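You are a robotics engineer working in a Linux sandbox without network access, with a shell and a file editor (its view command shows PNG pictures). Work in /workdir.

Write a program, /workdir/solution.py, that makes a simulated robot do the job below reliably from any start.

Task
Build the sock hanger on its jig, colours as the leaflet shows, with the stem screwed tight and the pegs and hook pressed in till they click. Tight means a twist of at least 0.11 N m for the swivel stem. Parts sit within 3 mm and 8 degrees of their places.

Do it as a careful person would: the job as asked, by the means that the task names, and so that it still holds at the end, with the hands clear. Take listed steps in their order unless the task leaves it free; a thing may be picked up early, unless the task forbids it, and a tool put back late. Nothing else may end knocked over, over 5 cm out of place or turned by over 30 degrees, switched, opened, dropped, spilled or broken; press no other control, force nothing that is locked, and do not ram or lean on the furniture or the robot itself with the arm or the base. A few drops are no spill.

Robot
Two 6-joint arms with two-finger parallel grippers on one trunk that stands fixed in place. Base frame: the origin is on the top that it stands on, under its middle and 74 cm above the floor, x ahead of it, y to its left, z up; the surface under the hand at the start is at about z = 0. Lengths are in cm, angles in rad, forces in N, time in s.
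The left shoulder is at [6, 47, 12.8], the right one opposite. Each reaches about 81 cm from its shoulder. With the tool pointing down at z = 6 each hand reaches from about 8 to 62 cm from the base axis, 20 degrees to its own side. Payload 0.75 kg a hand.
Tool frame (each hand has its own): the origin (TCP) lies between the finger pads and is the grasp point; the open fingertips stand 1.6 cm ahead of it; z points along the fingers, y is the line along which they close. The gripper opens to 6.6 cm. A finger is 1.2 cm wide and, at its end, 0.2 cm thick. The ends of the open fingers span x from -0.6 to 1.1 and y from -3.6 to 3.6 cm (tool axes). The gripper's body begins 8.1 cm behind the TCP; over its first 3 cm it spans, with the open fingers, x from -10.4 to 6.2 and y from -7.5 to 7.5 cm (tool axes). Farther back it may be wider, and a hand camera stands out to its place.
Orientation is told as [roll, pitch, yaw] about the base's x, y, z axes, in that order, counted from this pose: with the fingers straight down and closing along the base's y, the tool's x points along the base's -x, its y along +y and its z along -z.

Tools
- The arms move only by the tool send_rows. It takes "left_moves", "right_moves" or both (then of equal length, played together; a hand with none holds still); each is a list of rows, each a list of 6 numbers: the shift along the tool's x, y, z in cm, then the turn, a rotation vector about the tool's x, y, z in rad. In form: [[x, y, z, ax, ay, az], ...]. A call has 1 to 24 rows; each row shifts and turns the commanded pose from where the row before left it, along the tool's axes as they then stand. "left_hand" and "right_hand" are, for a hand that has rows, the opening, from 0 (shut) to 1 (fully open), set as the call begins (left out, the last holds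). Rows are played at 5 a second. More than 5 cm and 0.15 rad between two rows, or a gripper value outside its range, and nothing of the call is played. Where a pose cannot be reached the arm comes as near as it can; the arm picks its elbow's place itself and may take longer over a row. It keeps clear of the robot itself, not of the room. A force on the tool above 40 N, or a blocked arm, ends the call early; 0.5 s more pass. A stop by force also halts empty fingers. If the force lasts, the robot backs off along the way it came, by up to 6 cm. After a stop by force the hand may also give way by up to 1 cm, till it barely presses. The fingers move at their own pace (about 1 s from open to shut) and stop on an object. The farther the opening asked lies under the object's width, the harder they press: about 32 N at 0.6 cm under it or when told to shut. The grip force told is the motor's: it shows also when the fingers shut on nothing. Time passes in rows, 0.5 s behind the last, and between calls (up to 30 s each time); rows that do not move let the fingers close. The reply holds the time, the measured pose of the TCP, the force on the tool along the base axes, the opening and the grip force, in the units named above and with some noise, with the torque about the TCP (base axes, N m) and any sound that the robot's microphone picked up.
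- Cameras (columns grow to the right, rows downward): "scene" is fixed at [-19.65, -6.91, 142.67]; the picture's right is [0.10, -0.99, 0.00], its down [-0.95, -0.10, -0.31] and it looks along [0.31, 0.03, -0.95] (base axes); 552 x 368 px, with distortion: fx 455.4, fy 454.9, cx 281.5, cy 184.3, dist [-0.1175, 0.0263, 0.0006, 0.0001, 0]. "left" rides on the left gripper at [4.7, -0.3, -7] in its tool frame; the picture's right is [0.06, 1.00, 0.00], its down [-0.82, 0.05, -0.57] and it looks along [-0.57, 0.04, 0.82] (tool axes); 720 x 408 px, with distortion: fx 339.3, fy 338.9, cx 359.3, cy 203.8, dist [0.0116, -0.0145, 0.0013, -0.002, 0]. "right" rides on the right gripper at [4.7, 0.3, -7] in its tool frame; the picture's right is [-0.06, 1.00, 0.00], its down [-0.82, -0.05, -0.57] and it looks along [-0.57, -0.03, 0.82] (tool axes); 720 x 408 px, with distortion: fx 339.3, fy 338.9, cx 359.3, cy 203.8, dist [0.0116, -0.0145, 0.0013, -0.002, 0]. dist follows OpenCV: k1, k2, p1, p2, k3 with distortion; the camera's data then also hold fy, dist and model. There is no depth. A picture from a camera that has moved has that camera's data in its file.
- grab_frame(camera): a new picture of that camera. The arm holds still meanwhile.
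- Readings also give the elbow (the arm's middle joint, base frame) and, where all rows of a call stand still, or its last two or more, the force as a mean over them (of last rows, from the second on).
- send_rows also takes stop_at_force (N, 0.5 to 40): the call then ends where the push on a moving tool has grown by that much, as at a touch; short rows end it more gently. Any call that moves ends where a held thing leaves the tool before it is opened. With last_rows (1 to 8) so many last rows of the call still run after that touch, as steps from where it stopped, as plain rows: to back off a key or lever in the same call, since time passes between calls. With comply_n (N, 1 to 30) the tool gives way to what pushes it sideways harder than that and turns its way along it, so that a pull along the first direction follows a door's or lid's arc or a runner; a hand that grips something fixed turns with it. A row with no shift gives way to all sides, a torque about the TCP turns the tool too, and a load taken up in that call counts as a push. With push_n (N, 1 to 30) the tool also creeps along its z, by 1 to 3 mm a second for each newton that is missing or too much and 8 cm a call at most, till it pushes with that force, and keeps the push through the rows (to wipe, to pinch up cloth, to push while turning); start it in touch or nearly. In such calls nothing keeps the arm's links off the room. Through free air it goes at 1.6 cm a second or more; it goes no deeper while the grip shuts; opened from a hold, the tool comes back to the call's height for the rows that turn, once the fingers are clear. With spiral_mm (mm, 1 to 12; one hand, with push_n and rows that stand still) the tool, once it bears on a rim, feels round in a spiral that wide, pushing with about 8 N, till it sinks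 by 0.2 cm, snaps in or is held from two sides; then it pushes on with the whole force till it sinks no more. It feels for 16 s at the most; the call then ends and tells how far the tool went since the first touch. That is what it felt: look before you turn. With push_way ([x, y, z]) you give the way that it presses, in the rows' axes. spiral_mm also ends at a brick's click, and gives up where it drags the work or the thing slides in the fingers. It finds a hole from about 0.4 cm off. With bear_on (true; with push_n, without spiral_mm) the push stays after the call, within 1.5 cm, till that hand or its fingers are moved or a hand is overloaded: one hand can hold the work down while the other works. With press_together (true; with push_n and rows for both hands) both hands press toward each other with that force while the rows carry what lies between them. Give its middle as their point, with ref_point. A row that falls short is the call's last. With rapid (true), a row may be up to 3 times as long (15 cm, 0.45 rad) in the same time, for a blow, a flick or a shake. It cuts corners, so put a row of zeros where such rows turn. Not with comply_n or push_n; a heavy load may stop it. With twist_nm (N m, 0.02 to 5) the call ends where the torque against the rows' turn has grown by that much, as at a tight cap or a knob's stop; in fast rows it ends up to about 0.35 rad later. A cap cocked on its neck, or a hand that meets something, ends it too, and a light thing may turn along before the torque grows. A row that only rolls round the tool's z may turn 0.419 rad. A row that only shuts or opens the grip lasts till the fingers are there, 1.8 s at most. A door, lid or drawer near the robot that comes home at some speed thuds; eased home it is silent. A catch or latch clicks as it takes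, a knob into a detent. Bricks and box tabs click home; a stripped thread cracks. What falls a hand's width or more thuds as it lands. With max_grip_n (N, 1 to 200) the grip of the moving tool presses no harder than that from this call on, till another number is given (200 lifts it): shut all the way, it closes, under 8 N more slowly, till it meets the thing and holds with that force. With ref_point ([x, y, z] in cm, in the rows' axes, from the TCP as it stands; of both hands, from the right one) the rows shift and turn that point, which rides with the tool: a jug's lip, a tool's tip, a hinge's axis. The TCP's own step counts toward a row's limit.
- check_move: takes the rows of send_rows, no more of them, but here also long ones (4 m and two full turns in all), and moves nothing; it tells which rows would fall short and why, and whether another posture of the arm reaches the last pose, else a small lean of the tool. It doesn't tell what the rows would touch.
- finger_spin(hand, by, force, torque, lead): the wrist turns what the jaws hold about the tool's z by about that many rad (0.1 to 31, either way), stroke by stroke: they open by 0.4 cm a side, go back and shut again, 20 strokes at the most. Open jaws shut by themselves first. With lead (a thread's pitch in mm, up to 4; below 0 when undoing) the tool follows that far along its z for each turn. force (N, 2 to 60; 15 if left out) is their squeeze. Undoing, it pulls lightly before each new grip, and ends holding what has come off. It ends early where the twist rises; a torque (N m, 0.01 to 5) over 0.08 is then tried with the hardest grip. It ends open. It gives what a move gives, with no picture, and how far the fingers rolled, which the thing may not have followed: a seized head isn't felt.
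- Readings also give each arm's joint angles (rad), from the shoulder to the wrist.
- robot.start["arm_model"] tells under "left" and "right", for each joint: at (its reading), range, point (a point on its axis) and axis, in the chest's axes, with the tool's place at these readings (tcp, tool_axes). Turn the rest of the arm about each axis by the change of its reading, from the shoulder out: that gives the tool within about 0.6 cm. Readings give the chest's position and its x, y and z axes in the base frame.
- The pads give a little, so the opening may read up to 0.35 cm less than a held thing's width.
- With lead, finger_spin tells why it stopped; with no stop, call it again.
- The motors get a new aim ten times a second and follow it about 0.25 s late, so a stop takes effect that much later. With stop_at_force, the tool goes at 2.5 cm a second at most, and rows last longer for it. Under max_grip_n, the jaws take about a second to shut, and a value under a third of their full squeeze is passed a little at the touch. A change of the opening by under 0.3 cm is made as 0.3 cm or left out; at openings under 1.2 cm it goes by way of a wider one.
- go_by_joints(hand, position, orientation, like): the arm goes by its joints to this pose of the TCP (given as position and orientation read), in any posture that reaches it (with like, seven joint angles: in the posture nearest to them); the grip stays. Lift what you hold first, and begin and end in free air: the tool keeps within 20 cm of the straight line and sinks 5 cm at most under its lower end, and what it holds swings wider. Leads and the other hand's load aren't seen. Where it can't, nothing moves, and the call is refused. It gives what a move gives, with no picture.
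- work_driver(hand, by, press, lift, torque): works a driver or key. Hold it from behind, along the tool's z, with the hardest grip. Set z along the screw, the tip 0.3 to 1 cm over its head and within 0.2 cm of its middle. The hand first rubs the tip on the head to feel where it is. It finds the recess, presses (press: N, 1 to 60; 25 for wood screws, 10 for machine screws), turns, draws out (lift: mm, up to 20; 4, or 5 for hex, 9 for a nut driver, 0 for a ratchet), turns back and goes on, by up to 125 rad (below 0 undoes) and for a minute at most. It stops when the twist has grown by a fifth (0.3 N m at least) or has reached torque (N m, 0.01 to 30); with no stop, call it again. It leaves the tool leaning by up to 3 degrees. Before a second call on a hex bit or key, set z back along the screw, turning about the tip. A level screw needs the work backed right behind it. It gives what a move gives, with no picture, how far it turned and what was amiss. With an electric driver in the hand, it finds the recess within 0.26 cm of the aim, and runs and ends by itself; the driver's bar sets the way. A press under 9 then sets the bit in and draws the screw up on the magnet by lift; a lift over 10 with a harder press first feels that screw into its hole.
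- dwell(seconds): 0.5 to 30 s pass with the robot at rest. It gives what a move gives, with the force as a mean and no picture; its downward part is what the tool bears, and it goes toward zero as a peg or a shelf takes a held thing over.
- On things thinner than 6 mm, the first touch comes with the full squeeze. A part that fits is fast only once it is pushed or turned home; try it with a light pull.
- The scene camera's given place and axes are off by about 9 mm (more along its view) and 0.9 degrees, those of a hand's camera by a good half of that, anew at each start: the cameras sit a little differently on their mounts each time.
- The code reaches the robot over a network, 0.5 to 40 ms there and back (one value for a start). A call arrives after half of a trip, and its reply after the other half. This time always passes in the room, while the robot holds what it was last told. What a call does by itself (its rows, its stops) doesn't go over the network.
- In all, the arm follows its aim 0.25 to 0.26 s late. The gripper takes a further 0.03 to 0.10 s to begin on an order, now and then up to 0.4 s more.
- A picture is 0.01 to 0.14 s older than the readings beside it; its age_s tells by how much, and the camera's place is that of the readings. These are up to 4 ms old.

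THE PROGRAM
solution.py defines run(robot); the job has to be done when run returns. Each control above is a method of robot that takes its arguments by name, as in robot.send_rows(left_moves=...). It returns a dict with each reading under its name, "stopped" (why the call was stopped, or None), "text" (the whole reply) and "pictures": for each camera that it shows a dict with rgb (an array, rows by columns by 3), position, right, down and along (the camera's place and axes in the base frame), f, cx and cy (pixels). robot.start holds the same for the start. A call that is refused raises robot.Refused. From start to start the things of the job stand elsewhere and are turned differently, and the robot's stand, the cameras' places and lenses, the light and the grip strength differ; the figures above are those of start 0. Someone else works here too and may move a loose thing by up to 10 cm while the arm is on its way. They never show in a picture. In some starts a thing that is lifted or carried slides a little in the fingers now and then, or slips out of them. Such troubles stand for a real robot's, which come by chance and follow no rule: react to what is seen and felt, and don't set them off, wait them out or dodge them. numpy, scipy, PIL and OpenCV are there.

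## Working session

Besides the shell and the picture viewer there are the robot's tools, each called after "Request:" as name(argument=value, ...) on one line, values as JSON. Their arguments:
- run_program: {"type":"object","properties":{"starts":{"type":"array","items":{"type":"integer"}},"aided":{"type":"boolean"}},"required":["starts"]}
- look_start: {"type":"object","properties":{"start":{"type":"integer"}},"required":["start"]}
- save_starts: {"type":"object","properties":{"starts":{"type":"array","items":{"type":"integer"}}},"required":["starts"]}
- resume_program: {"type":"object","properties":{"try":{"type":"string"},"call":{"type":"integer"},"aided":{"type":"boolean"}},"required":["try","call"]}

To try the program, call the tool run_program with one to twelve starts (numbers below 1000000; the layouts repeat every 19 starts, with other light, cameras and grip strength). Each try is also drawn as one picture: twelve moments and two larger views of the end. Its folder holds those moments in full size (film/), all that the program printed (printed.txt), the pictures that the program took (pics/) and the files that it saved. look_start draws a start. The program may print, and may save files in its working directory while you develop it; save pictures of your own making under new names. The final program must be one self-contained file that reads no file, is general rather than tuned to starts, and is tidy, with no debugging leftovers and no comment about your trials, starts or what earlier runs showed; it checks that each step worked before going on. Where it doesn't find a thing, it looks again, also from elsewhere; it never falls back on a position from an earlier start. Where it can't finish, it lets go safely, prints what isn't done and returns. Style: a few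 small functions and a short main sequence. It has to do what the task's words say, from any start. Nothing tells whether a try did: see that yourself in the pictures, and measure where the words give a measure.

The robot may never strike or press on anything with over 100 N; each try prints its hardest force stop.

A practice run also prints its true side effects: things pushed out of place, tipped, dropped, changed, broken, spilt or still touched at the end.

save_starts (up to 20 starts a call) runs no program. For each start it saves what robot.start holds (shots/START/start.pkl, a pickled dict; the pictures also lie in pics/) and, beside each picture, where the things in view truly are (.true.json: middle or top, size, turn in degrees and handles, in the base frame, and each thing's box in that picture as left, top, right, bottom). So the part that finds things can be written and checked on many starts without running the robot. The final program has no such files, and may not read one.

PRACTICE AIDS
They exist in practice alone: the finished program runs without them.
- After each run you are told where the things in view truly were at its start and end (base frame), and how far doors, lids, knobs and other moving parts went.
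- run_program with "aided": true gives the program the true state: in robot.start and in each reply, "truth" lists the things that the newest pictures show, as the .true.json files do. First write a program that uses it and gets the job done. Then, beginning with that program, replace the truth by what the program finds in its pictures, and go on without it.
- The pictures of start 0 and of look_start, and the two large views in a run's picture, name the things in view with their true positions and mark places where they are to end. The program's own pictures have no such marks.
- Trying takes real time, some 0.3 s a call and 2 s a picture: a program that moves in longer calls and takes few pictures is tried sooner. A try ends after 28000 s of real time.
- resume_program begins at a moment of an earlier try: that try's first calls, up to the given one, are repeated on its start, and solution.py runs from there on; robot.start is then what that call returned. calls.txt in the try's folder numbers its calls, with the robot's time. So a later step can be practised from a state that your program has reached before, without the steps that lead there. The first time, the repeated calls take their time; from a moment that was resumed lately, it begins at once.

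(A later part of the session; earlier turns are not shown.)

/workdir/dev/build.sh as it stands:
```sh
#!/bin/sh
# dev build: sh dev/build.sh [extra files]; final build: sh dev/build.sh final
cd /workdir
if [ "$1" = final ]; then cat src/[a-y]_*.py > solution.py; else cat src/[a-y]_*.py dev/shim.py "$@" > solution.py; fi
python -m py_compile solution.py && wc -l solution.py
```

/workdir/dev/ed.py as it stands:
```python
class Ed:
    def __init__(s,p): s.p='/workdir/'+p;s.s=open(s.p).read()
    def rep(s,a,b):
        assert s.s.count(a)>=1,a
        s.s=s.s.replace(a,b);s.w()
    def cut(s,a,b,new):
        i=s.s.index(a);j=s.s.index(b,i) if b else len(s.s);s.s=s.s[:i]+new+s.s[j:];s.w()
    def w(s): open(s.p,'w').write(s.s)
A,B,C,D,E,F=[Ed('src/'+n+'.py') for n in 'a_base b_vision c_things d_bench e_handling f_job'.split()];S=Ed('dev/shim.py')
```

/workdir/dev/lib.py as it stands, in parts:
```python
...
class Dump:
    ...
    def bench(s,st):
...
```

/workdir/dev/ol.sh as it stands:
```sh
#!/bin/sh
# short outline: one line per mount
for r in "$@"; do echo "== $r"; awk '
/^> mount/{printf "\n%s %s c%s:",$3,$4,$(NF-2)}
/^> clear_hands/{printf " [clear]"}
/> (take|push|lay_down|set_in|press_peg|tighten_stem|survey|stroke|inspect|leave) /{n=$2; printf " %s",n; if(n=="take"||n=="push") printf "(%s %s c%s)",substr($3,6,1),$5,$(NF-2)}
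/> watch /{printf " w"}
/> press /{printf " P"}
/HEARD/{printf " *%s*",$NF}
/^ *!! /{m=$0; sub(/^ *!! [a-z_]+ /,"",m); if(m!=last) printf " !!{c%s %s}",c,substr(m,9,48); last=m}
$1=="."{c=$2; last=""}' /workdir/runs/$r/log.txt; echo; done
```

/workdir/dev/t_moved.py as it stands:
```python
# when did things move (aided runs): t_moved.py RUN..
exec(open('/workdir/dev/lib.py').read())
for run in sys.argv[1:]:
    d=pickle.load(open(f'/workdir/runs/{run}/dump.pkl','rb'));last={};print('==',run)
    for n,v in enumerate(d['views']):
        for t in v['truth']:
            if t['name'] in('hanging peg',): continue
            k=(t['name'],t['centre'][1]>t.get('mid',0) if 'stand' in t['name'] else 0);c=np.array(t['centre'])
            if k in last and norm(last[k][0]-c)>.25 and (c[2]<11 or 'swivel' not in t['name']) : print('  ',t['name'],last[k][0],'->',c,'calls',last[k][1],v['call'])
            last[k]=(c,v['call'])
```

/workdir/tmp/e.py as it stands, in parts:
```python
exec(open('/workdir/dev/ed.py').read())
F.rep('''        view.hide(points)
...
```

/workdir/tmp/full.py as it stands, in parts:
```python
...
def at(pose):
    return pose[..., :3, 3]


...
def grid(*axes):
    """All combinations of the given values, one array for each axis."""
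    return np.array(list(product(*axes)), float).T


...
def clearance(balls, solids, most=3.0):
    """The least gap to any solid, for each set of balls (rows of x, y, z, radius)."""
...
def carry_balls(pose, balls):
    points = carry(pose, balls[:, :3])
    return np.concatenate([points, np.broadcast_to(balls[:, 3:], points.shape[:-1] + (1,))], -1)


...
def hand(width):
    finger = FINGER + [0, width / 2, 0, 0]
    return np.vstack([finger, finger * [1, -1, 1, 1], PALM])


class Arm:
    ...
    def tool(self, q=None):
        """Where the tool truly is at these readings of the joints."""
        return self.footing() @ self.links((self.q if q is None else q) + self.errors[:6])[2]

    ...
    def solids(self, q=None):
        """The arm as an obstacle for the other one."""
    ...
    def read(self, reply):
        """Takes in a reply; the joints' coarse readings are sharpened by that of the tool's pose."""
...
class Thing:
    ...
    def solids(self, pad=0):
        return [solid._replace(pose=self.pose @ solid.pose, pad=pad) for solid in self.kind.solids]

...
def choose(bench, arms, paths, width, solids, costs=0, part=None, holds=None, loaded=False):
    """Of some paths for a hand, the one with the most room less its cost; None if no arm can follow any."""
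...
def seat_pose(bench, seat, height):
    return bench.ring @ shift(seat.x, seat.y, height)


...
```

Request:
resume_program(try="042_start66", call=264, aided=true)

```text
start 66: the program ran to its end; ended at 574 s after 49 calls; force stops 0; side effects: none; picture: runs/052_start66/film.png
truly, at the start (base frame, cm): hanging peg middle [35.9, 33.3, 0.9], turned 34.0 degrees; hanging peg middle [24.9, -44.9, 0.8], turned -49.0 degrees; hanging peg middle [38.0, 16.6, 1.0], turned 69.0 degrees; hanging peg middle [44.1, -46.2, 0.8], turned 41.0 degrees; hanging peg middle [39.6, -44.3, 0.8], turned -23.0 degrees; hanging peg middle [49.5, 22.6, 0.8], turned -72.0 degrees; hanging peg middle [50.8, -30.5, 0.8], turned 125.0 degrees; hanging peg middle [23.3, 13.2, 0.8], turned 123.0 degrees; hanging peg middle [20.7, 32.5, 0.8], turned 2.0 degrees; hanging peg middle [29.9, -46.6, 0.8], turned -34.0 degrees; hanging peg middle [42.0, 12.3, 0.8], turned -160.0 degrees; hanging peg middle [18.9, -34.1, 0.8], turned -36.0 degrees; swivel stem middle [41.3, 23.4, 10.5], turned -89.0 degrees; swivel hook middle [43.7, -36.4, 12.1], turned -95.0 degrees; peg stand middle [35.4, -35.7, 4.3], turned -95.0 degrees; hanger ring middle [36.0, -5.0, 8.9], turned -90.0 degrees
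truly, at the end (base frame, cm): hanging peg middle [35.9, 33.3, 0.9], turned 34.0 degrees; hanging peg middle [24.9, -44.9, 0.8], turned -49.0 degrees; hanging peg middle [38.0, 16.6, 1.0], turned 69.0 degrees; hanging peg middle [44.1, -46.2, 0.8], turned 41.0 degrees; hanging peg middle [39.6, -44.3, 0.8], turned -23.0 degrees; hanging peg middle [49.5, 22.6, 0.8], turned -72.0 degrees; hanging peg middle [50.8, -30.5, 0.8], turned 125.0 degrees; hanging peg middle [23.3, 13.2, 0.8], turned 123.0 degrees; hanging peg middle [31.9, -9.3, 6.0], turned 87.0 degrees; hanging peg middle [40.3, -9.3, 6.0], turned -77.0 degrees; hanging peg middle [31.8, -0.8, 6.0], turned 170.0 degrees; hanging peg middle [40.3, -0.8, 6.1], turned -107.0 degrees; swivel stem middle [41.3, 23.4, 10.5], turned -89.0 degrees; swivel hook middle [43.7, -36.4, 12.1], turned -95.0 degrees; peg stand middle [35.4, -35.7, 4.3], turned -95.0 degrees; peg stand middle [33.0, 23.3, 4.3], turned -89.0 degrees
Trouble: the red peg did not click
Trouble: the hand cannot be drawn back from the red peg
calls 49 pics 4 real 81 cpu 2
```

```bash
cd /workdir && awk 'length>120{print FILENAME":"FNR": "$0}' src/*; python -m pyflakes --version 2>/dev/null
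```

```text
src/c_things.py:50:            inside=[(0, y, z) for y in (-.8, 0, .8) for z in (-.35, .35)] + [(0, 0, -z) for z in np.arange(1.3, 6.7, .7)],
src/e_handling.py:248:     heading, pull, back, twist = grid(np.arange(0, 6.2, np.pi / 8), (0, 1, 2.5, 4, 6), (0, .5, 1), (-.6, -.3, 0, .3, .6))
src/e_handling.py:268:     costs = .015 * norm(at(rests) - at(arm.tool()), axis=1) - .3 * clearance(carry_balls(again, hand(4)), bench.solids())
src/f_job.py:160:     move = choose(bench, bench.arms, seat_pose(bench, seat, heights) @ tools[:, None], .8, bench.solids([peg]), 2 * lean)
```

```bash
cd /workdir && python - <<'E'
exec(open('dev/ed.py').read())
C.rep("[(0, 0, -z) for z in np.arange(1.3, 6.7, .7)],","[(0, 0, -1.3 - .7 * k) for k in range(8)],")
E.rep("    heading, pull, back, twist = grid(np.arange(0, 6.2, np.pi / 8), (0, 1, 2.5, 4, 6), (0, .5, 1), (-.6, -.3, 0, .3, .6))","    heading, pull, back, twist = grid(np.arange(16) * np.pi / 8, (0, 1, 2.5, 4, 6), (0, .5, 1), np.arange(-2, 3) * .3)")
E.rep("    costs = .015 * norm(at(rests) - at(arm.tool()), axis=1) - .3 * clearance(carry_balls(again, hand(4)), bench.solids())","    rooms = clearance(carry_balls(again, hand(4)), bench.solids())\n    costs = .015 * norm(at(rests) - at(arm.tool()), axis=1) - .3 * rooms")
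F.rep("    move = choose(bench, bench.arms, seat_pose(bench, seat, heights) @ tools[:, None], .8, bench.solids([peg]), 2 * lean)","    paths = seat_pose(bench, seat, heights) @ tools[:, None]\n    move = choose(bench, bench.arms, paths, .8, bench.solids([peg]), 2 * lean)")
E
awk 'length>120{print FILENAME":"FNR": "$0}' src/*; sh dev/build.sh; rm -rf tmp/src_053; cp -r src tmp/src_053; df -h /workdir | tail -1; python -c "print([(n,n%19) for n in range(76,96)])"
```

```text
1684 solution.py
/dev/vda        252G  9.9G   72G  13% /
[(76, 0), (77, 1), (78, 2), (79, 3), (80, 4), (81, 5), (82, 6), (83, 7), (84, 8), (85, 9), (86, 10), (87, 11), (88, 12), (89, 13), (90, 14), (91, 15), (92, 16), (93, 17), (94, 18), (95, 0)]
```

Request:
run_program(starts=[78,81,83,86,89,90,94,93,92,88,85,76], aided=true)

```text
start 78: the program ran to its end; ended at 1669 s after 902 calls; force stops 0; side effects: none; picture: runs/053_start78/film.png
truly, at the start (base frame, cm): hanging peg middle [19.1, 30.2, 0.8], turned -51.0 degrees; hanging peg middle [50.0, -12.6, 0.8], turned 113.0 degrees; hanging peg middle [39.7, 21.1, 0.8], turned -151.0 degrees; hanging peg middle [51.0, -2.9, 0.8], turned -136.0 degrees; hanging peg middle [17.8, -5.3, 0.8], turned 95.0 degrees; hanging peg middle [37.9, 43.5, 0.8], turned 118.0 degrees; hanging peg middle [20.3, -25.2, 0.8], turned 96.0 degrees; hanging peg middle [21.4, 43.5, 0.8], turned 102.0 degrees; hanging peg middle [18.2, 36.6, 0.8], turned -56.0 degrees; hanging peg middle [31.8, -13.4, 1.0], turned -56.0 degrees; hanging peg middle [50.8, 36.4, 0.8], turned -143.0 degrees; hanging peg middle [40.5, -12.0, 0.9], turned -39.0 degrees; swivel stem middle [42.8, 32.0, 10.5], turned -90.0 degrees; swivel hook middle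 [42.8, -22.0, 12.1], turned -90.0 degrees; hanger ring middle [36.0, 5.0, 8.9], turned -90.0 degrees; peg stand middle [34.5, 32.0, 4.3], turned -90.0 degrees
truly, at the end (base frame, cm): hanging peg middle [35.9, 16.4, 6.0], turned 159.0 degrees; hanging peg middle [47.5, 4.7, 6.1], turned -170.0 degrees; hanging peg middle [24.4, 4.9, 6.0], turned 169.0 degrees; hanging peg middle [36.0, -6.5, 6.1], turned 165.0 degrees; hanging peg middle [44.1, 13.1, 6.0], turned -97.0 degrees; hanging peg middle [27.8, 13.1, 6.0], turned 73.0 degrees; hanging peg middle [44.1, -3.1, 6.1], turned -167.0 degrees; hanging peg middle [27.8, -3.2, 6.1], turned 96.0 degrees; hanging peg middle [40.3, 0.7, 6.1], turned 75.0 degrees; hanging peg middle [31.7, 0.7, 6.0], turned -78.0 degrees; hanging peg middle [40.2, 9.1, 6.0], turned -166.0 degrees; hanging peg middle [31.7, 9.1, 6.0], turned 9.0 degrees; swivel stem middle [35.9, 4.9, 11.9], turned -143.0 degrees; swivel hook middle [35.9, 4.9, 18.5], turned -114.0 degrees; peg stand middle [34.4, 32.0, 4.3], turned -90.0 degrees; peg stand middle [34.5, -22.1, 4.3], turned -90.0 degrees
Trouble: the wood stand is not where it was
The hanger is built.
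calls 902 pics 138 real 1779 cpu 81

start 81: the program ran to its end; ended at 1812 s after 975 calls; force stops 0; side effects: none; picture: runs/053_start81/film.png
truly, at the start (base frame, cm): hanging peg middle [27.1, 33.8, 0.9], turned -122.0 degrees; hanging peg middle [28.1, -40.9, 0.9], turned -28.0 degrees; hanging peg middle [22.1, 13.0, 0.8], turned 90.0 degrees; hanging peg middle [21.7, -41.3, 0.8], turned 70.0 degrees; hanging peg middle [44.2, -21.9, 0.8], turned -164.0 degrees; hanging peg middle [20.5, 30.8, 0.8], turned 47.0 degrees; hanging peg middle [15.3, -30.8, 0.8], turned 129.0 degrees; hanging peg middle [19.8, 35.9, 0.8], turned 29.0 degrees; hanging peg middle [16.9, 14.2, 0.8], turned 89.0 degrees; hanging peg middle [17.6, -22.8, 0.8], turned 138.0 degrees; hanging peg middle [51.1, 24.8, 0.8], turned 172.0 degrees; hanging peg middle [48.5, -36.0, 0.8], turned 70.0 degrees; swivel stem middle [41.4, 23.2, 10.5], turned -102.0 degrees; swivel hook middle [42.8, -32.0, 12.1], turned -90.0 degrees; peg stand middle [34.5, -32.0, 4.3], turned -90.0 degrees; peg stand middle [33.3, 24.9, 4.3], turned -102.0 degrees
truly, at the end (base frame, cm): hanging peg middle [36.0, -16.6, 6.0], turned 99.0 degrees; hanging peg middle [35.9, 6.4, 6.0], turned -168.0 degrees; hanging peg middle [47.5, -5.0, 6.0], turned 167.0 degrees; hanging peg middle [24.4, -5.1, 6.0], turned -161.0 degrees; hanging peg middle [27.8, 3.0, 6.1], turned -163.0 degrees; hanging peg middle [44.1, 3.1, 6.0], turned 59.0 degrees; hanging peg middle [44.0, -13.2, 6.1], turned -101.0 degrees; hanging peg middle [27.8, -13.2, 6.0], turned 81.0 degrees; hanging peg middle [40.3, -0.8, 6.1], turned 78.0 degrees; hanging peg middle [31.8, -0.8, 6.0], turned -79.0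 degrees; hanging peg middle [31.7, -9.2, 6.1], turned 159.0 degrees; hanging peg middle [40.2, -9.3, 6.0], turned -86.0 degrees; swivel stem middle [35.9, -5.1, 11.9], turned -144.0 degrees; swivel hook middle [35.9, -5.1, 18.5], turned -120.0 degrees; peg stand middle [34.4, -32.0, 4.3], turned -90.0 degrees; peg stand middle [33.1, 25.0, 4.3], turned -101.0 degrees
Trouble: something is in the way of the left hand
Trouble: the wood stand is not where it was
The hanger is built.
calls 975 pics 162 real 1932 cpu 87

start 83: the program ran to its end; ended at 1645 s after 880 calls; force stops 0; side effects: none; picture: runs/053_start83/film.png
truly, at the start (base frame, cm): hanging peg middle [24.8, 35.8, 0.8], turned -138.0 degrees; hanging peg middle [39.8, -37.1, 0.8], turned -168.0 degrees; hanging peg middle [47.4, 4.0, 0.8], turned 78.0 degrees; hanging peg middle [29.9, -34.5, 0.9], turned 114.0 degrees; hanging peg middle [19.9, -40.9, 0.8], turned -86.0 degrees; hanging peg middle [16.0, 26.5, 0.8], turned 104.0 degrees; hanging peg middle [13.0, -30.5, 0.8], turned -145.0 degrees; hanging peg middle [22.5, 17.7, 0.8], turned 162.0 degrees; hanging peg middle [32.3, 40.0, 0.8], turned 111.0 degrees; hanging peg middle [12.7, -15.3, 0.8], turned -1.0 degrees; hanging peg middle [42.1, 18.8, 0.8], turned 49.0 degrees; hanging peg middle [32.0, -16.6, 1.4], turned 71.0 degrees; swivel stem middle [37.8, 27.0, 10.5], turned -90.0 degrees; swivel hook middle [42.2, -25.8, 12.1], turned -93.0 degrees; hanger ring middle [31.0, 0.0, 8.9], turned -90.0 degrees; peg stand middle [33.9, -25.3, 4.3], turned -93.0 degrees
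truly, at the end (base frame, cm): hanging peg middle [42.5, 0.1, 6.1], turned 161.0 degrees; hanging peg middle [19.4, -0.1, 6.0], turned -17.0 degrees; hanging peg middle [31.0, -11.5, 6.1], turned 155.0 degrees; hanging peg middle [31.0, 11.3, 6.1], turned -123.0 degrees; hanging peg middle [39.1, 7.9, 6.1], turned -161.0 degrees; hanging peg middle [39.1, -8.1, 6.0], turned -10.0 degrees; hanging peg middle [22.8, 8.1, 6.0], turned -169.0 degrees; hanging peg middle [22.9, -8.2, 6.0], turned 73.0 degrees; hanging peg middle [26.7, 4.2, 6.0], turned 78.0 degrees; hanging peg middle [35.2, 4.2, 6.0], turned -78.0 degrees; hanging peg middle [26.8, -4.2, 6.1], turned 117.0 degrees; hanging peg middle [35.2, -4.3, 6.0], turned 169.0 degrees; swivel stem middle [30.9, -0.1, 11.9], turned -112.0 degrees; swivel hook middle [30.9, -0.1, 18.5], turned -109.0 degrees; peg stand middle [29.5, 27.0, 4.3], turned -90.0 degrees; peg stand middle [33.8, -25.5, 4.3], turned -93.0 degrees
Trouble: the fingers missed the white peg
The hanger is built.
calls 880 pics 138 real 1857 cpu 109

start 86: the program ran to its end; ended at 1547 s after 816 calls; force stops 0; side effects: none; picture: runs/053_start86/film.png
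truly, at the start (base frame, cm): hanging peg middle [17.6, 36.4, 0.8], turned -159.0 degrees; hanging peg middle [10.6, -32.5, 0.8], turned 169.0 degrees; hanging peg middle [50.7, 18.2, 0.8], turned -34.0 degrees; hanging peg middle [48.8, -26.8, 0.8], turned 56.0 degrees; hanging peg middle [43.5, -31.8, 0.9], turned 24.0 degrees; hanging peg middle [49.5, 15.5, 0.8], turned 126.0 degrees; hanging peg middle [12.5, -22.8, 0.8], turned -166.0 degrees; hanging peg middle [10.5, 27.5, 0.8], turned 151.0 degrees; hanging peg middle [26.3, 18.1, 1.0], turned 132.0 degrees; hanging peg middle [11.8, -27.9, 0.8], turned -105.0 degrees; hanging peg middle [32.5, 39.0, 0.8], turned -164.0 degrees; hanging peg middle [38.0, -38.0, 0.9], turned -72.0 degrees; swivel stem middle [42.9, 23.4, 10.5], turned -95.0 degrees; swivel hook middle [37.8, -27.0, 12.1], turned -90.0 degrees; hanger ring middle [31.0, 0.0, 8.9], turned -90.0 degrees; peg stand middle [34.7, 24.1, 4.3], turned -95.0 degrees
truly, at the end (base frame, cm): hanging peg middle [42.5, 0.1, 6.1], turned 159.0 degrees; hanging peg middle [31.0, -11.5, 6.0], turned 101.0 degrees; hanging peg middle [19.4, 0.1, 6.0], turned 11.0 degrees; hanging peg middle [31.0, 11.5, 6.0], turned -107.0 degrees; hanging peg middle [22.8, -8.1, 6.0], turned -170.0 degrees; hanging peg middle [39.1, -8.2, 6.0], turned 85.0 degrees; hanging peg middle [22.9, 8.1, 6.1], turned -73.0 degrees; hanging peg middle [39.1, 8.1, 6.0], turned 77.0 degrees; hanging peg middle [35.2, -4.3, 6.0], turned 79.0 degrees; hanging peg middle [26.8, -4.3, 6.0], turned -82.0 degrees; hanging peg middle [35.2, 4.3, 6.1], turned 167.0 degrees; hanging peg middle [26.7, 4.2, 6.0], turned -73.0 degrees; swivel stem middle [30.9, 0.0, 11.9], turned -113.0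 degrees; swivel hook middle [30.9, 0.0, 18.5], turned -112.0 degrees; peg stand middle [29.5, -27.0, 4.3], turned -90.0 degrees; peg stand middle [34.7, 24.1, 4.3], turned -95.0 degrees
The hanger is built.
calls 816 pics 112 real 1707 cpu 75

start 89: the program ran to its end; ended at 1711 s after 888 calls; force stops 0; side effects: none; picture: runs/053_start89/film.png
truly, at the start (base frame, cm): hanging peg middle [20.0, 26.0, 0.8], turned -97.0 degrees; hanging peg middle [20.1, -6.9, 0.8], turned 62.0 degrees; hanging peg middle [28.1, 40.6, 0.8], turned 10.0 degrees; hanging peg middle [18.4, -19.5, 0.8], turned 82.0 degrees; hanging peg middle [20.2, -24.0, 0.8], turned 72.0 degrees; hanging peg middle [50.3, 27.4, 0.8], turned -113.0 degrees; hanging peg middle [47.3, -10.0, 0.8], turned 106.0 degrees; hanging peg middle [47.2, 37.2, 0.8], turned 134.0 degrees; hanging peg middle [47.8, -33.8, 0.8], turned 44.0 degrees; hanging peg middle [19.1, 32.8, 0.8], turned -15.0 degrees; hanging peg middle [52.2, -18.8, 0.8], turned 92.0 degrees; swivel stem middle [42.8, 32.0, 10.5], turned -90.0 degrees; swivel hook middle [44.2, -27.7, 12.1], turned -105.0 degrees; hanger ring middle [36.0, 5.0, 8.9], turned -90.0 degrees; peg stand middle [36.1, -25.6, 4.3], turned -105.0 degrees; peg stand middle [34.5, 32.0, 4.3], turned -90.0 degrees
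truly, at the end (base frame, cm): hanging peg middle [24.5, 4.9, 6.0], turned 163.0 degrees; hanging peg middle [47.5, 4.8, 6.1], turned -170.0 degrees; hanging peg middle [36.0, -6.5, 6.0], turned 169.0 degrees; hanging peg middle [36.0, 16.5, 6.0], turned -137.0 degrees; hanging peg middle [44.1, -3.2, 6.1], turned -166.0 degrees; hanging peg middle [44.1, 13.0, 6.0], turned -164.0 degrees; hanging peg middle [27.9, 13.1, 6.1], turned -72.0 degrees; hanging peg middle [27.8, -3.2, 6.0], turned 71.0 degrees; hanging peg middle [31.7, 0.7, 6.1], turned 78.0 degrees; hanging peg middle [40.2, 0.7, 6.1], turned -169.0 degrees; hanging peg middle [31.8, 9.2, 6.0], turned 80.0 degrees; hanging peg middle [40.2, 9.1, 6.1], turned -163.0 degrees; swivel stem middle [36.0, 4.9, 11.9], turned -143.0 degrees; swivel hook middle [36.0, 4.9, 18.5], turned -105.0 degrees; peg stand middle [34.5, 32.0, 4.3], turned -90.0 degrees; peg stand middle [36.0, -25.6, 4.3], turned -105.0 degrees
The hanger is built.
calls 888 pics 118 real 1864 cpu 94

start 90: the program ran to its end; ended at 1662 s after 866 calls; force stops 0; side effects: none; picture: runs/053_start90/film.png
truly, at the start (base frame, cm): hanging peg middle [36.9, 22.2, 0.9], turned -1.0 degrees; hanging peg middle [39.1, -33.8, 0.8], turned -65.0 degrees; hanging peg middle [52.1, 22.7, 0.8], turned 2.0 degrees; hanging peg middle [44.0, -11.1, 0.8], turned -5.0 degrees; hanging peg middle [18.5, -17.9, 0.8], turned 95.0 degrees; hanging peg middle [17.9, 35.8, 0.8], turned 116.0 degrees; hanging peg middle [50.7, -22.3, 0.8], turned -84.0 degrees; hanging peg middle [48.1, 32.7, 0.8], turned -82.0 degrees; hanging peg middle [43.2, 41.2, 0.8], turned -39.0 degrees; hanging peg middle [13.7, -15.1,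 0.9], turned -145.0 degrees; hanging peg middle [17.4, 22.1, 0.8], turned -135.0 degrees; hanging peg middle [17.7, -27.8, 0.8], turned 47.0 degrees; swivel stem middle [42.8, 32.0, 10.5], turned -90.0 degrees; swivel hook middle [39.9, -20.7, 12.1], turned -88.0 degrees; hanger ring middle [36.0, 5.0, 8.9], turned -90.0 degrees; peg stand middle [31.6, -21.0, 4.3], turned -88.0 degrees
truly, at the end (base frame, cm): hanging peg middle [24.4, 4.9, 6.0], turned 171.0 degrees; hanging peg middle [47.4, 4.9, 6.0], turned -96.0 degrees; hanging peg middle [35.9, 16.4, 6.1], turned -168.0 degrees; hanging peg middle [36.0, -6.5, 6.0], turned 158.0 degrees; hanging peg middle [27.7, -3.2, 6.0], turned -72.0 degrees; hanging peg middle [27.9, 13.1, 6.0], turned 82.0 degrees; hanging peg middle [44.1, 13.1, 6.0], turned -97.0 degrees; hanging peg middle [44.1, -3.0, 6.1], turned 170.0 degrees; hanging peg middle [31.7, 9.1, 6.0], turned 170.0 degrees; hanging peg middle [40.2, 0.6, 6.0], turned -162.0 degrees; hanging peg middle [40.2, 9.2, 6.0], turned 170.0 degrees; hanging peg middle [31.7, 0.7, 6.1], turned -80.0 degrees; swivel stem middle [35.9, 4.9, 11.9], turned -128.0 degrees; swivel hook middle [35.9, 4.9, 18.5], turned -118.0 degrees; peg stand middle [34.3, 32.0, 4.3], turned -90.0 degrees; peg stand middle [31.5, -20.7, 4.3], turned -85.0 degrees
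The hanger is built.
calls 866 pics 137 real 1812 cpu 120

start 94: the program ran to its end; ended at 1739 s after 916 calls; force stops 0; side effects: none; picture: runs/053_start94/film.png
truly, at the start (base frame, cm): hanging peg middle [35.0, 26.5, 1.0], turned -44.0 degrees; hanging peg middle [29.5, -43.4, 0.8], turned 174.0 degrees; hanging peg middle [43.3, 31.2, 0.8], turned -101.0 degrees; hanging peg middle [38.0, -22.1, 0.8], turned 104.0 degrees; hanging peg middle [20.6, -30.5, 0.8], turned -102.0 degrees; hanging peg middle [29.8, 12.4, 1.0], turned -33.0 degrees; hanging peg middle [51.4, -28.9, 0.8], turned -21.0 degrees; hanging peg middle [16.8, 13.9, 0.8], turned 88.0 degrees; hanging peg middle [19.4, 18.9, 0.8], turned 100.0 degrees; hanging peg middle [19.8, -19.5, 0.8], turned -110.0 degrees; hanging peg middle [52.0, 12.5, 0.8], turned -59.0 degrees; hanging peg middle [23.9, -41.3, 0.9], turned -101.0 degrees; swivel stem middle [42.6, 18.5, 10.5], turned -94.0 degrees; swivel hook middle [42.8, -32.0, 12.1], turned -90.0 degrees; hanger ring middle [36.0, -5.0, 8.9], turned -90.0 degrees; peg stand middle [34.3, 19.1, 4.3], turned -94.0 degrees
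truly, at the end (base frame, cm): hanging peg middle [24.5, -5.0, 6.0], turned 156.0 degrees; hanging peg middle [35.9, 6.4, 6.0], turned -169.0 degrees; hanging peg middle [47.4, -4.9, 6.1], turned 171.0 degrees; hanging peg middle [35.9, -16.5, 6.0], turned -162.0 degrees; hanging peg middle [27.9, -13.1, 6.1], turned -26.0 degrees; hanging peg middle [44.1, -13.2, 6.0], turned 75.0 degrees; hanging peg middle [27.8, 3.1, 6.0], turned -169.0 degrees; hanging peg middle [44.1, 3.1, 6.0], turned 74.0 degrees; hanging peg middle [31.7, -9.3, 6.0], turned 70.0 degrees; hanging peg middle [40.2, -0.8, 6.0], turned -79.0 degrees; hanging peg middle [31.7, -0.8, 6.0], turned 83.0 degrees; hanging peg middle [40.2, -9.3, 6.0], turned -100.0 degrees; swivel stem middle [35.9, -5.1, 11.9], turned -106.0 degrees; swivel hook middle [35.9, -5.1, 18.5], turned -112.0 degrees; peg stand middle [34.3, -32.0, 4.3], turned -90.0 degrees; peg stand middle [33.9, 22.4, 4.3], turned -100.0 degrees
Trouble: the wood stand is not where it was
The hanger is built.
calls 916 pics 154 real 1925 cpu 144

start 93: the program ran to its end; ended at 2027 s after 1109 calls; force stops 0; side effects: none; picture: runs/053_start93/film.png
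truly, at the start (base frame, cm): hanging peg middle [37.1, 24.8, 0.8], turned 7.0 degrees; hanging peg middle [13.8, -18.3, 0.8], turned -126.0 degrees; hanging peg middle [47.7, 38.4, 0.8], turned 94.0 degrees; hanging peg middle [16.4, -20.7, 0.8], turned 65.0 degrees; hanging peg middle [28.2, -27.0, 1.0], turned 60.0 degrees; hanging peg middle [33.7, 39.3, 1.1], turned -126.0 degrees; hanging peg middle [20.6, 25.9, 0.8], turned -58.0 degrees; hanging peg middle [42.5, 24.4, 1.0], turned -166.0 degrees; hanging peg middle [17.5, -29.1, 0.8], turned 132.0 degrees; hanging peg middle [21.8, 38.7, 0.8], turned 12.0 degrees; hanging peg middle [47.0, -30.9, 0.8], turned -166.0 degrees; swivel stem middle [42.8, 32.0, 10.5], turned -90.0 degrees; swivel hook middle [37.7, -21.1, 12.1], turned -90.0 degrees; hanger ring middle [36.0, 5.0, 8.9], turned -90.0 degrees; peg stand middle [29.4, -21.1, 4.3], turned -90.0 degrees; peg stand middle [34.5, 32.0, 4.3], turned -90.0 degrees
truly, at the end (base frame, cm): hanging peg middle [35.9, -6.5, 6.0], turned 170.0 degrees; hanging peg middle [47.5, 4.9, 6.1], turned -105.0 degrees; hanging peg middle [24.4, 4.9, 6.0], turned 171.0 degrees; hanging peg middle [36.0, 16.3, 6.1], turned -120.0 degrees; hanging peg middle [27.9, 13.0, 6.0], turned -112.0 degrees; hanging peg middle [44.1, 13.1, 6.0], turned 85.0 degrees; hanging peg middle [44.1, -3.2, 6.0], turned -162.0 degrees; hanging peg middle [27.8, -3.2, 6.1], turned 80.0 degrees; hanging peg middle [31.7, 0.6, 6.1], turned 166.0 degrees; hanging peg middle [40.2, 9.2, 6.0], turned -105.0 degrees; hanging peg middle [40.2, 0.7, 6.0], turned 105.0 degrees; hanging peg middle [31.7, 9.2, 6.1], turned -72.0 degrees; swivel stem middle [35.9, 4.9, 11.9], turned -133.0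 degrees; swivel hook middle [35.9, 4.9, 18.5], turned -113.0 degrees; peg stand middle [34.0, 35.2, 4.3], turned -97.0 degrees; peg stand middle [25.4, -21.1, 4.3], turned -90.0 degrees
Trouble: the wood stand is not where it was
Trouble: the wood stand is not where it was
Trouble: the hand cannot be drawn back from the yellow peg
The hanger is built.
calls 1109 pics 224 real 2181 cpu 182

start 92: the program ran to its end; ended at 1805 s after 994 calls; force stops 0; side effects: none; picture: runs/053_start92/film.png
truly, at the start (base frame, cm): hanging peg middle [38.2, 44.4, 0.9], turned -167.0 degrees; hanging peg middle [48.6, -34.7, 0.9], turned -107.0 degrees; hanging peg middle [31.8, 23.4, 0.8], turned -14.0 degrees; hanging peg middle [37.5, -11.4, 0.8], turned 143.0 degrees; hanging peg middle [21.1, -24.2, 0.8], turned -94.0 degrees; hanging peg middle [53.3, 31.9, 0.8], turned -147.0 degrees; hanging peg middle [25.8, 34.5, 0.9], turned -4.0 degrees; hanging peg middle [31.8, 47.7, 0.8], turned 105.0 degrees; hanging peg middle [19.5, -30.6, 0.8], turned -4.0 degrees; hanging peg middle [27.7, 45.0, 0.8], turned 9.0 degrees; hanging peg middle [26.4, -30.9, 0.8], turned 151.0 degrees; swivel stem middle [48.0, 34.2, 10.5], turned -102.0 degrees; swivel hook middle [52.6, -25.7, 12.1], turned -98.0 degrees; hanger ring middle [36.0, 5.0, 8.9], turned -90.0 degrees; peg stand middle [39.8, 35.8, 4.3], turned -102.0 degrees; peg stand middle [44.3, -24.6, 4.3], turned -98.0 degrees
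truly, at the end (base frame, cm): hanging peg middle [24.4, 5.0, 6.0], turned 167.0 degrees; hanging peg middle [35.9, -6.5, 6.0], turned 164.0 degrees; hanging peg middle [47.4, 4.8, 6.1], turned 171.0 degrees; hanging peg middle [36.0, 16.4, 6.1], turned -114.0 degrees; hanging peg middle [27.9, 13.1, 6.0], turned -74.0 degrees; hanging peg middle [27.9, -3.2, 6.0], turned 79.0 degrees; hanging peg middle [44.1, -3.2, 6.0], turned -80.0 degrees; hanging peg middle [44.1, 13.1, 6.0], turned 101.0 degrees; hanging peg middle [31.7, 0.7, 6.0], turned 78.0 degrees; hanging peg middle [31.7, 9.2, 6.1], turned -80.0 degrees; hanging peg middle [40.3, 0.7, 6.1], turned 106.0 degrees; hanging peg middle [40.2, 9.2, 6.0], turned -170.0 degrees; swivel stem middle [35.9, 4.9, 11.9], turned -159.0 degrees; swivel hook middle [35.9, 4.9, 18.5], turned -113.0 degrees; peg stand middle [39.8, 33.1, 4.3], turned -97.0 degrees; peg stand middle [40.8, -23.7, 4.3], turned -98.0 degrees
The hanger is built.
calls 994 pics 191 real 1978 cpu 148

start 88: the program ran to its end; ended at 2201 s after 1115 calls; force stops 0; side effects: none; picture: runs/053_start88/film.png
truly, at the start (base frame, cm): hanging peg middle [30.0, 33.2, 0.8], turned 8.0 degrees; hanging peg middle [32.5, -39.2, 1.0], turned 57.0 degrees; hanging peg middle [47.1, 16.7, 0.8], turned 15.0 degrees; hanging peg middle [32.6, -21.7, 0.8], turned 23.0 degrees; hanging peg middle [50.5, -29.2, 0.8], turned -105.0 degrees; hanging peg middle [53.3, 12.2, 0.8], turned -66.0 degrees; hanging peg middle [43.8, -22.7, 0.8], turned -58.0 degrees; hanging peg middle [35.0, 18.7, 0.8], turned 176.0 degrees; hanging peg middle [54.3, 20.9, 0.8], turned -117.0 degrees; hanging peg middle [16.5, -29.2,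 0.8], turned 115.0 degrees; hanging peg middle [40.7, -40.4, 0.8], turned -9.0 degrees; swivel stem middle [49.6, 24.5, 10.5], turned -96.0 degrees; swivel hook middle [42.8, -32.0, 12.1], turned -90.0 degrees; hanger ring middle [36.0, -5.0, 8.9], turned -90.0 degrees; peg stand middle [34.5, -32.0, 4.3], turned -90.0 degrees; peg stand middle [41.3, 25.4, 4.3], turned -96.0 degrees
truly, at the end (base frame, cm): hanging peg middle [47.4, -4.9, 6.1], turned 169.0 degrees; hanging peg middle [24.4, -5.1, 6.0], turned -163.0 degrees; hanging peg middle [35.9, 6.5, 6.0], turned -170.0 degrees; hanging peg middle [35.9, -16.5, 6.0], turned -164.0 degrees; hanging peg middle [27.8, 3.1, 6.0], turned -155.0 degrees; hanging peg middle [44.1, 3.0, 6.0], turned 168.0 degrees; hanging peg middle [27.7, -13.2, 6.0], turned -80.0 degrees; hanging peg middle [44.1, -13.2, 6.0], turned 93.0 degrees; hanging peg middle [40.2, -9.4, 6.1], turned 179.0 degrees; hanging peg middle [40.2, -0.8, 6.1], turned -80.0 degrees; hanging peg middle [31.7, -0.6, 6.1], turned 169.0 degrees; hanging peg middle [31.6, -9.3, 6.0], turned -80.0 degrees; swivel stem middle [35.9, -5.1, 11.9], turned -175.0 degrees; swivel hook middle [35.9, -5.1, 18.5], turned -118.0 degrees; peg stand middle [34.3, -32.0, 4.3], turned -90.0 degrees; peg stand middle [37.3, 26.1, 4.3], turned -96.0 degrees
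The hanger is built.
calls 1115 pics 179 real 2363 cpu 287

start 85: the program ran to its end; ended at 1901 s after 1053 calls; force stops 0; side effects: none; picture: runs/053_start85/film.png
truly, at the start (base frame, cm): hanging peg middle [35.9, 33.3, 0.9], turned 34.0 degrees; hanging peg middle [24.9, -44.9, 0.8], turned -49.0 degrees; hanging peg middle [38.0, 16.6, 1.0], turned 69.0 degrees; hanging peg middle [44.1, -46.2, 0.8], turned 41.0 degrees; hanging peg middle [39.6, -44.3, 0.8], turned -23.0 degrees; hanging peg middle [49.5, 22.6, 0.8], turned -72.0 degrees; hanging peg middle [50.8, -30.5, 0.8], turned 125.0 degrees; hanging peg middle [23.3, 13.2, 0.8], turned 123.0 degrees; hanging peg middle [20.7, 32.5, 0.8], turned 2.0 degrees; hanging peg middle [29.9, -46.6, 0.8], turned -34.0 degrees; hanging peg middle [42.0, 12.3, 0.8], turned -160.0 degrees; hanging peg middle [18.9, -34.1, 0.8], turned -36.0 degrees; swivel stem middle [41.3, 23.4, 10.5], turned -89.0 degrees; swivel hook middle [43.7, -36.4, 12.1], turned -95.0 degrees; peg stand middle [35.4, -35.7, 4.3], turned -95.0 degrees; hanger ring middle [36.0, -5.0, 8.9], turned -90.0 degrees
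truly, at the end (base frame, cm): hanging peg middle [36.0, 6.5, 6.0], turned -170.0 degrees; hanging peg middle [35.9, -16.5, 6.0], turned -169.0 degrees; hanging peg middle [47.6, -5.1, 6.1], turned 83.0 degrees; hanging peg middle [24.4, -4.9, 6.1], turned -169.0 degrees; hanging peg middle [44.1, -13.2, 6.0], turned -78.0 degrees; hanging peg middle [27.9, -13.2, 6.0], turned 81.0 degrees; hanging peg middle [44.1, 2.9, 6.1], turned -167.0 degrees; hanging peg middle [27.8, 3.1, 6.0], turned 64.0 degrees; hanging peg middle [31.7, -9.3, 6.0], turned 141.0 degrees; hanging peg middle [40.2, -9.3, 6.0], turned -80.0 degrees; hanging peg middle [31.7, -0.7, 6.1], turned 169.0 degrees; hanging peg middle [40.3, -0.8, 6.1], turned -106.0 degrees; swivel stem middle [35.9, -5.1, 11.9], turned -121.0 degrees; swivel hook middle [35.9, -5.1, 18.5], turned -113.0 degrees; peg stand middle [35.0, -32.8, 4.3], turned -99.0 degrees; peg stand middle [33.0, 23.1, 4.3], turned -90.0 degrees
Trouble: the white peg cannot be brought to its seat as it is held
Trouble: the wood stand is not where it was
Trouble: the wood stand is not where it was
The hanger is built.
calls 1053 pics 205 real 2001 cpu 107

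start 76: the program ran to its end; ended at 1707 s after 909 calls; force stops 0; side effects: none; picture: runs/053_start76/film.png
truly, at the start (base frame, cm): hanging peg middle [43.4, 34.9, 0.8], turned -92.0 degrees; hanging peg middle [13.0, -24.4, 0.8], turned -22.0 degrees; hanging peg middle [12.9, 23.8, 0.8], turned -103.0 degrees; hanging peg middle [21.0, -35.3, 0.8], turned 23.0 degrees; hanging peg middle [31.4, -16.2, 0.9], turned -49.0 degrees; hanging peg middle [39.8, 18.0, 0.8], turned 131.0 degrees; hanging peg middle [42.5, -25.7, 0.8], turned 87.0 degrees; hanging peg middle [43.9, 30.4, 0.8], turned -122.0 degrees; hanging peg middle [26.2, 35.1, 0.8], turned -19.0 degrees; hanging peg middle [38.6, -16.4, 0.8], turned -126.0 degrees; hanging peg middle [36.3, 16.3, 0.9], turned -56.0 degrees; hanging peg middle [14.0, -12.8, 0.8], turned -29.0 degrees; swivel stem middle [38.7, 28.0, 10.5], turned -88.0 degrees; swivel hook middle [37.8, -27.0, 12.1], turned -90.0 degrees; hanger ring middle [31.0, 0.0, 8.9], turned -90.0 degrees; peg stand middle [29.5, -27.0, 4.3], turned -90.0 degrees
truly, at the end (base frame, cm): hanging peg middle [42.6, -0.1, 6.1], turned 81.0 degrees; hanging peg middle [30.9, 11.5, 6.0], turned -163.0 degrees; hanging peg middle [19.4, -0.1, 6.0], turned 16.0 degrees; hanging peg middle [30.9, -11.6, 6.0], turned -162.0 degrees; hanging peg middle [39.0, 8.1, 6.0], turned 22.0 degrees; hanging peg middle [22.8, -8.2, 6.0], turned 97.0 degrees; hanging peg middle [39.1, -8.2, 6.0], turned -179.0 degrees; hanging peg middle [22.8, 8.0, 6.1], turned 172.0 degrees; hanging peg middle [35.2, -4.3, 6.0], turned 83.0 degrees; hanging peg middle [35.1, 4.2, 6.0], turned -79.0 degrees; hanging peg middle [26.6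, 4.2, 6.0], turned 80.0 degrees; hanging peg middle [26.7, -4.3, 6.0], turned -77.0 degrees; swivel stem middle [30.9, -0.1, 11.9], turned -111.0 degrees; swivel hook middle [30.9, -0.1, 18.5], turned -111.0 degrees; peg stand middle [30.4, 27.7, 4.3], turned -87.0 degrees; peg stand middle [29.2, -24.3, 4.3], turned -97.0 degrees
The hanger is built.
calls 909 pics 135 real 1882 cpu 128
```

```bash
cd /workdir
sh dev/ol.sh $(cd runs; ls -d 053_*) | grep -E '==|!!' | cut -c1-330; OMP_NUM_THREADS=1 python dev/t_moved.py $(cd runs; ls -d 053_*) 2>&1 | cut -c1-220 | head -70
```

```text
== 053_start76
== 053_start78
white peg(-0.0,-11.5) c461: !!{c463 'the wood stand is not where it was')} [clear]
== 053_start81
yellow peg(8.1,8.1) c541: take(l 0.80 c545) set_in !!{c566 'something is in the way of the left hand')} [clear] lay_down
black stem(0.0,0.0) c798: !!{c801 'the wood stand is not where it was')} [clear]
== 053_start83
white peg(0.0,11.5) c340: take(r 0.80 c345) !!{c352 'the fingers missed the white peg')} [clear]
== 053_start85
white peg(11.5,0.0) c284: take(l 0.79 c289) set_in w w !!{c312 'the white peg cannot be brought to its seat as } [clear] lay_down
yellow peg(-8.1,8.1) c612: !!{c614 'the wood stand is not where it was')} [clear]
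black stem(0.0,0.0) c874: !!{c877 'the wood stand is not where it was')} [clear]
== 053_start86
== 053_start88
white peg(11.5,0.0) c532: take(l 0.80 c536) set_in w w !!{c557 'the white peg is not seen in the fingers')} w w leave press_peg P *snap*
== 053_start89
== 053_start90
== 053_start92
== 053_start93
white peg(-0.0,-11.5) c452: take(l 0.80 c455) lay_down push(l 0.80 c472) survey !!{c525 'the wood stand is not where it was')} [clear]
white peg(-0.0,-11.5) c530: inspect survey !!{c581 'the wood stand is not where it was')} [clear]
yellow peg(-8.1,8.1) c737: take(r 0.51 c742) set_in w w leave !!{c764 'the hand cannot be drawn back from the yellow p} [clear]
== 053_start94
red peg(-4.2,-4.2) c187: !!{c190 'the wood stand is not where it was')} [clear]
== 053_start76
   peg stand [ 29.5 -27.2   4.3] -> [ 29.2 -24.2   4.3] calls 511 523
== 053_start78
== 053_start81
== 053_start83
== 053_start85
   swivel stem [41.3 23.4 10.5] -> [41.3 23.1 10.5] calls 426 443
   peg stand [ 35.4 -35.7   4.3] -> [ 35.2 -32.8   4.3] calls 780 793
== 053_start86
== 053_start88
   swivel stem [49.6 24.5 10.5] -> [45.7 25.3 10.5] calls 439 450
   peg stand [41.3 25.4  4.3] -> [37.4 26.1  4.3] calls 439 450
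== 053_start89
== 053_start90
   peg stand [ 31.6 -21.    4.3] -> [ 31.6 -20.7   4.3] calls 220 237
   peg stand [ 31.6 -20.7   4.3] -> [ 32.1 -21.2   4.3] calls 281 306
   peg stand [ 32.1 -21.2   4.3] -> [ 32.1 -20.6   4.3] calls 320 428
   peg stand [ 32.1 -20.6   4.3] -> [ 31.7 -20.7   4.3] calls 463 481
== 053_start92
   swivel stem [47.9 34.2 10.5] -> [48.1 32.  10.5] calls 438 449
   peg stand [39.8 35.8  4.3] -> [39.9 33.   4.3] calls 438 449
   peg stand [ 44.3 -24.6   4.3] -> [ 40.8 -23.7   4.3] calls 759 773
== 053_start93
   swivel stem [42.8 32.  10.5] -> [42.4 34.1 10.5] calls 471 482
   peg stand [34.5 32.   4.3] -> [34.2 35.2  4.3] calls 471 482
   peg stand [ 29.4 -21.1   4.3] -> [ 25.5 -21.1   4.3] calls 899 911
== 053_start94
   swivel stem [42.6 18.5 10.5] -> [42.1 21.  10.5] calls 694 705
   peg stand [34.3 19.1  4.3] -> [33.9 22.4  4.3] calls 694 705
```

```bash
cd /workdir; ls; wc -l src/*; cat dev/build.sh
```

```text
__pycache__
dev
pics
runs
shots
solution.py
src
start0
tmp
  336 src/a_base.py
  231 src/b_vision.py
  158 src/c_things.py
  217 src/d_bench.py
  330 src/e_handling.py
  317 src/f_job.py
 1589 total
#!/bin/sh
# dev build: sh dev/build.sh [extra files]; final build: sh dev/build.sh final
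cd /workdir
if [ "$1" = final ]; then cat src/[a-y]_*.py > solution.py; else cat src/[a-y]_*.py dev/shim.py "$@" > solution.py; fi
python -m py_compile solution.py && wc -l solution.py
```

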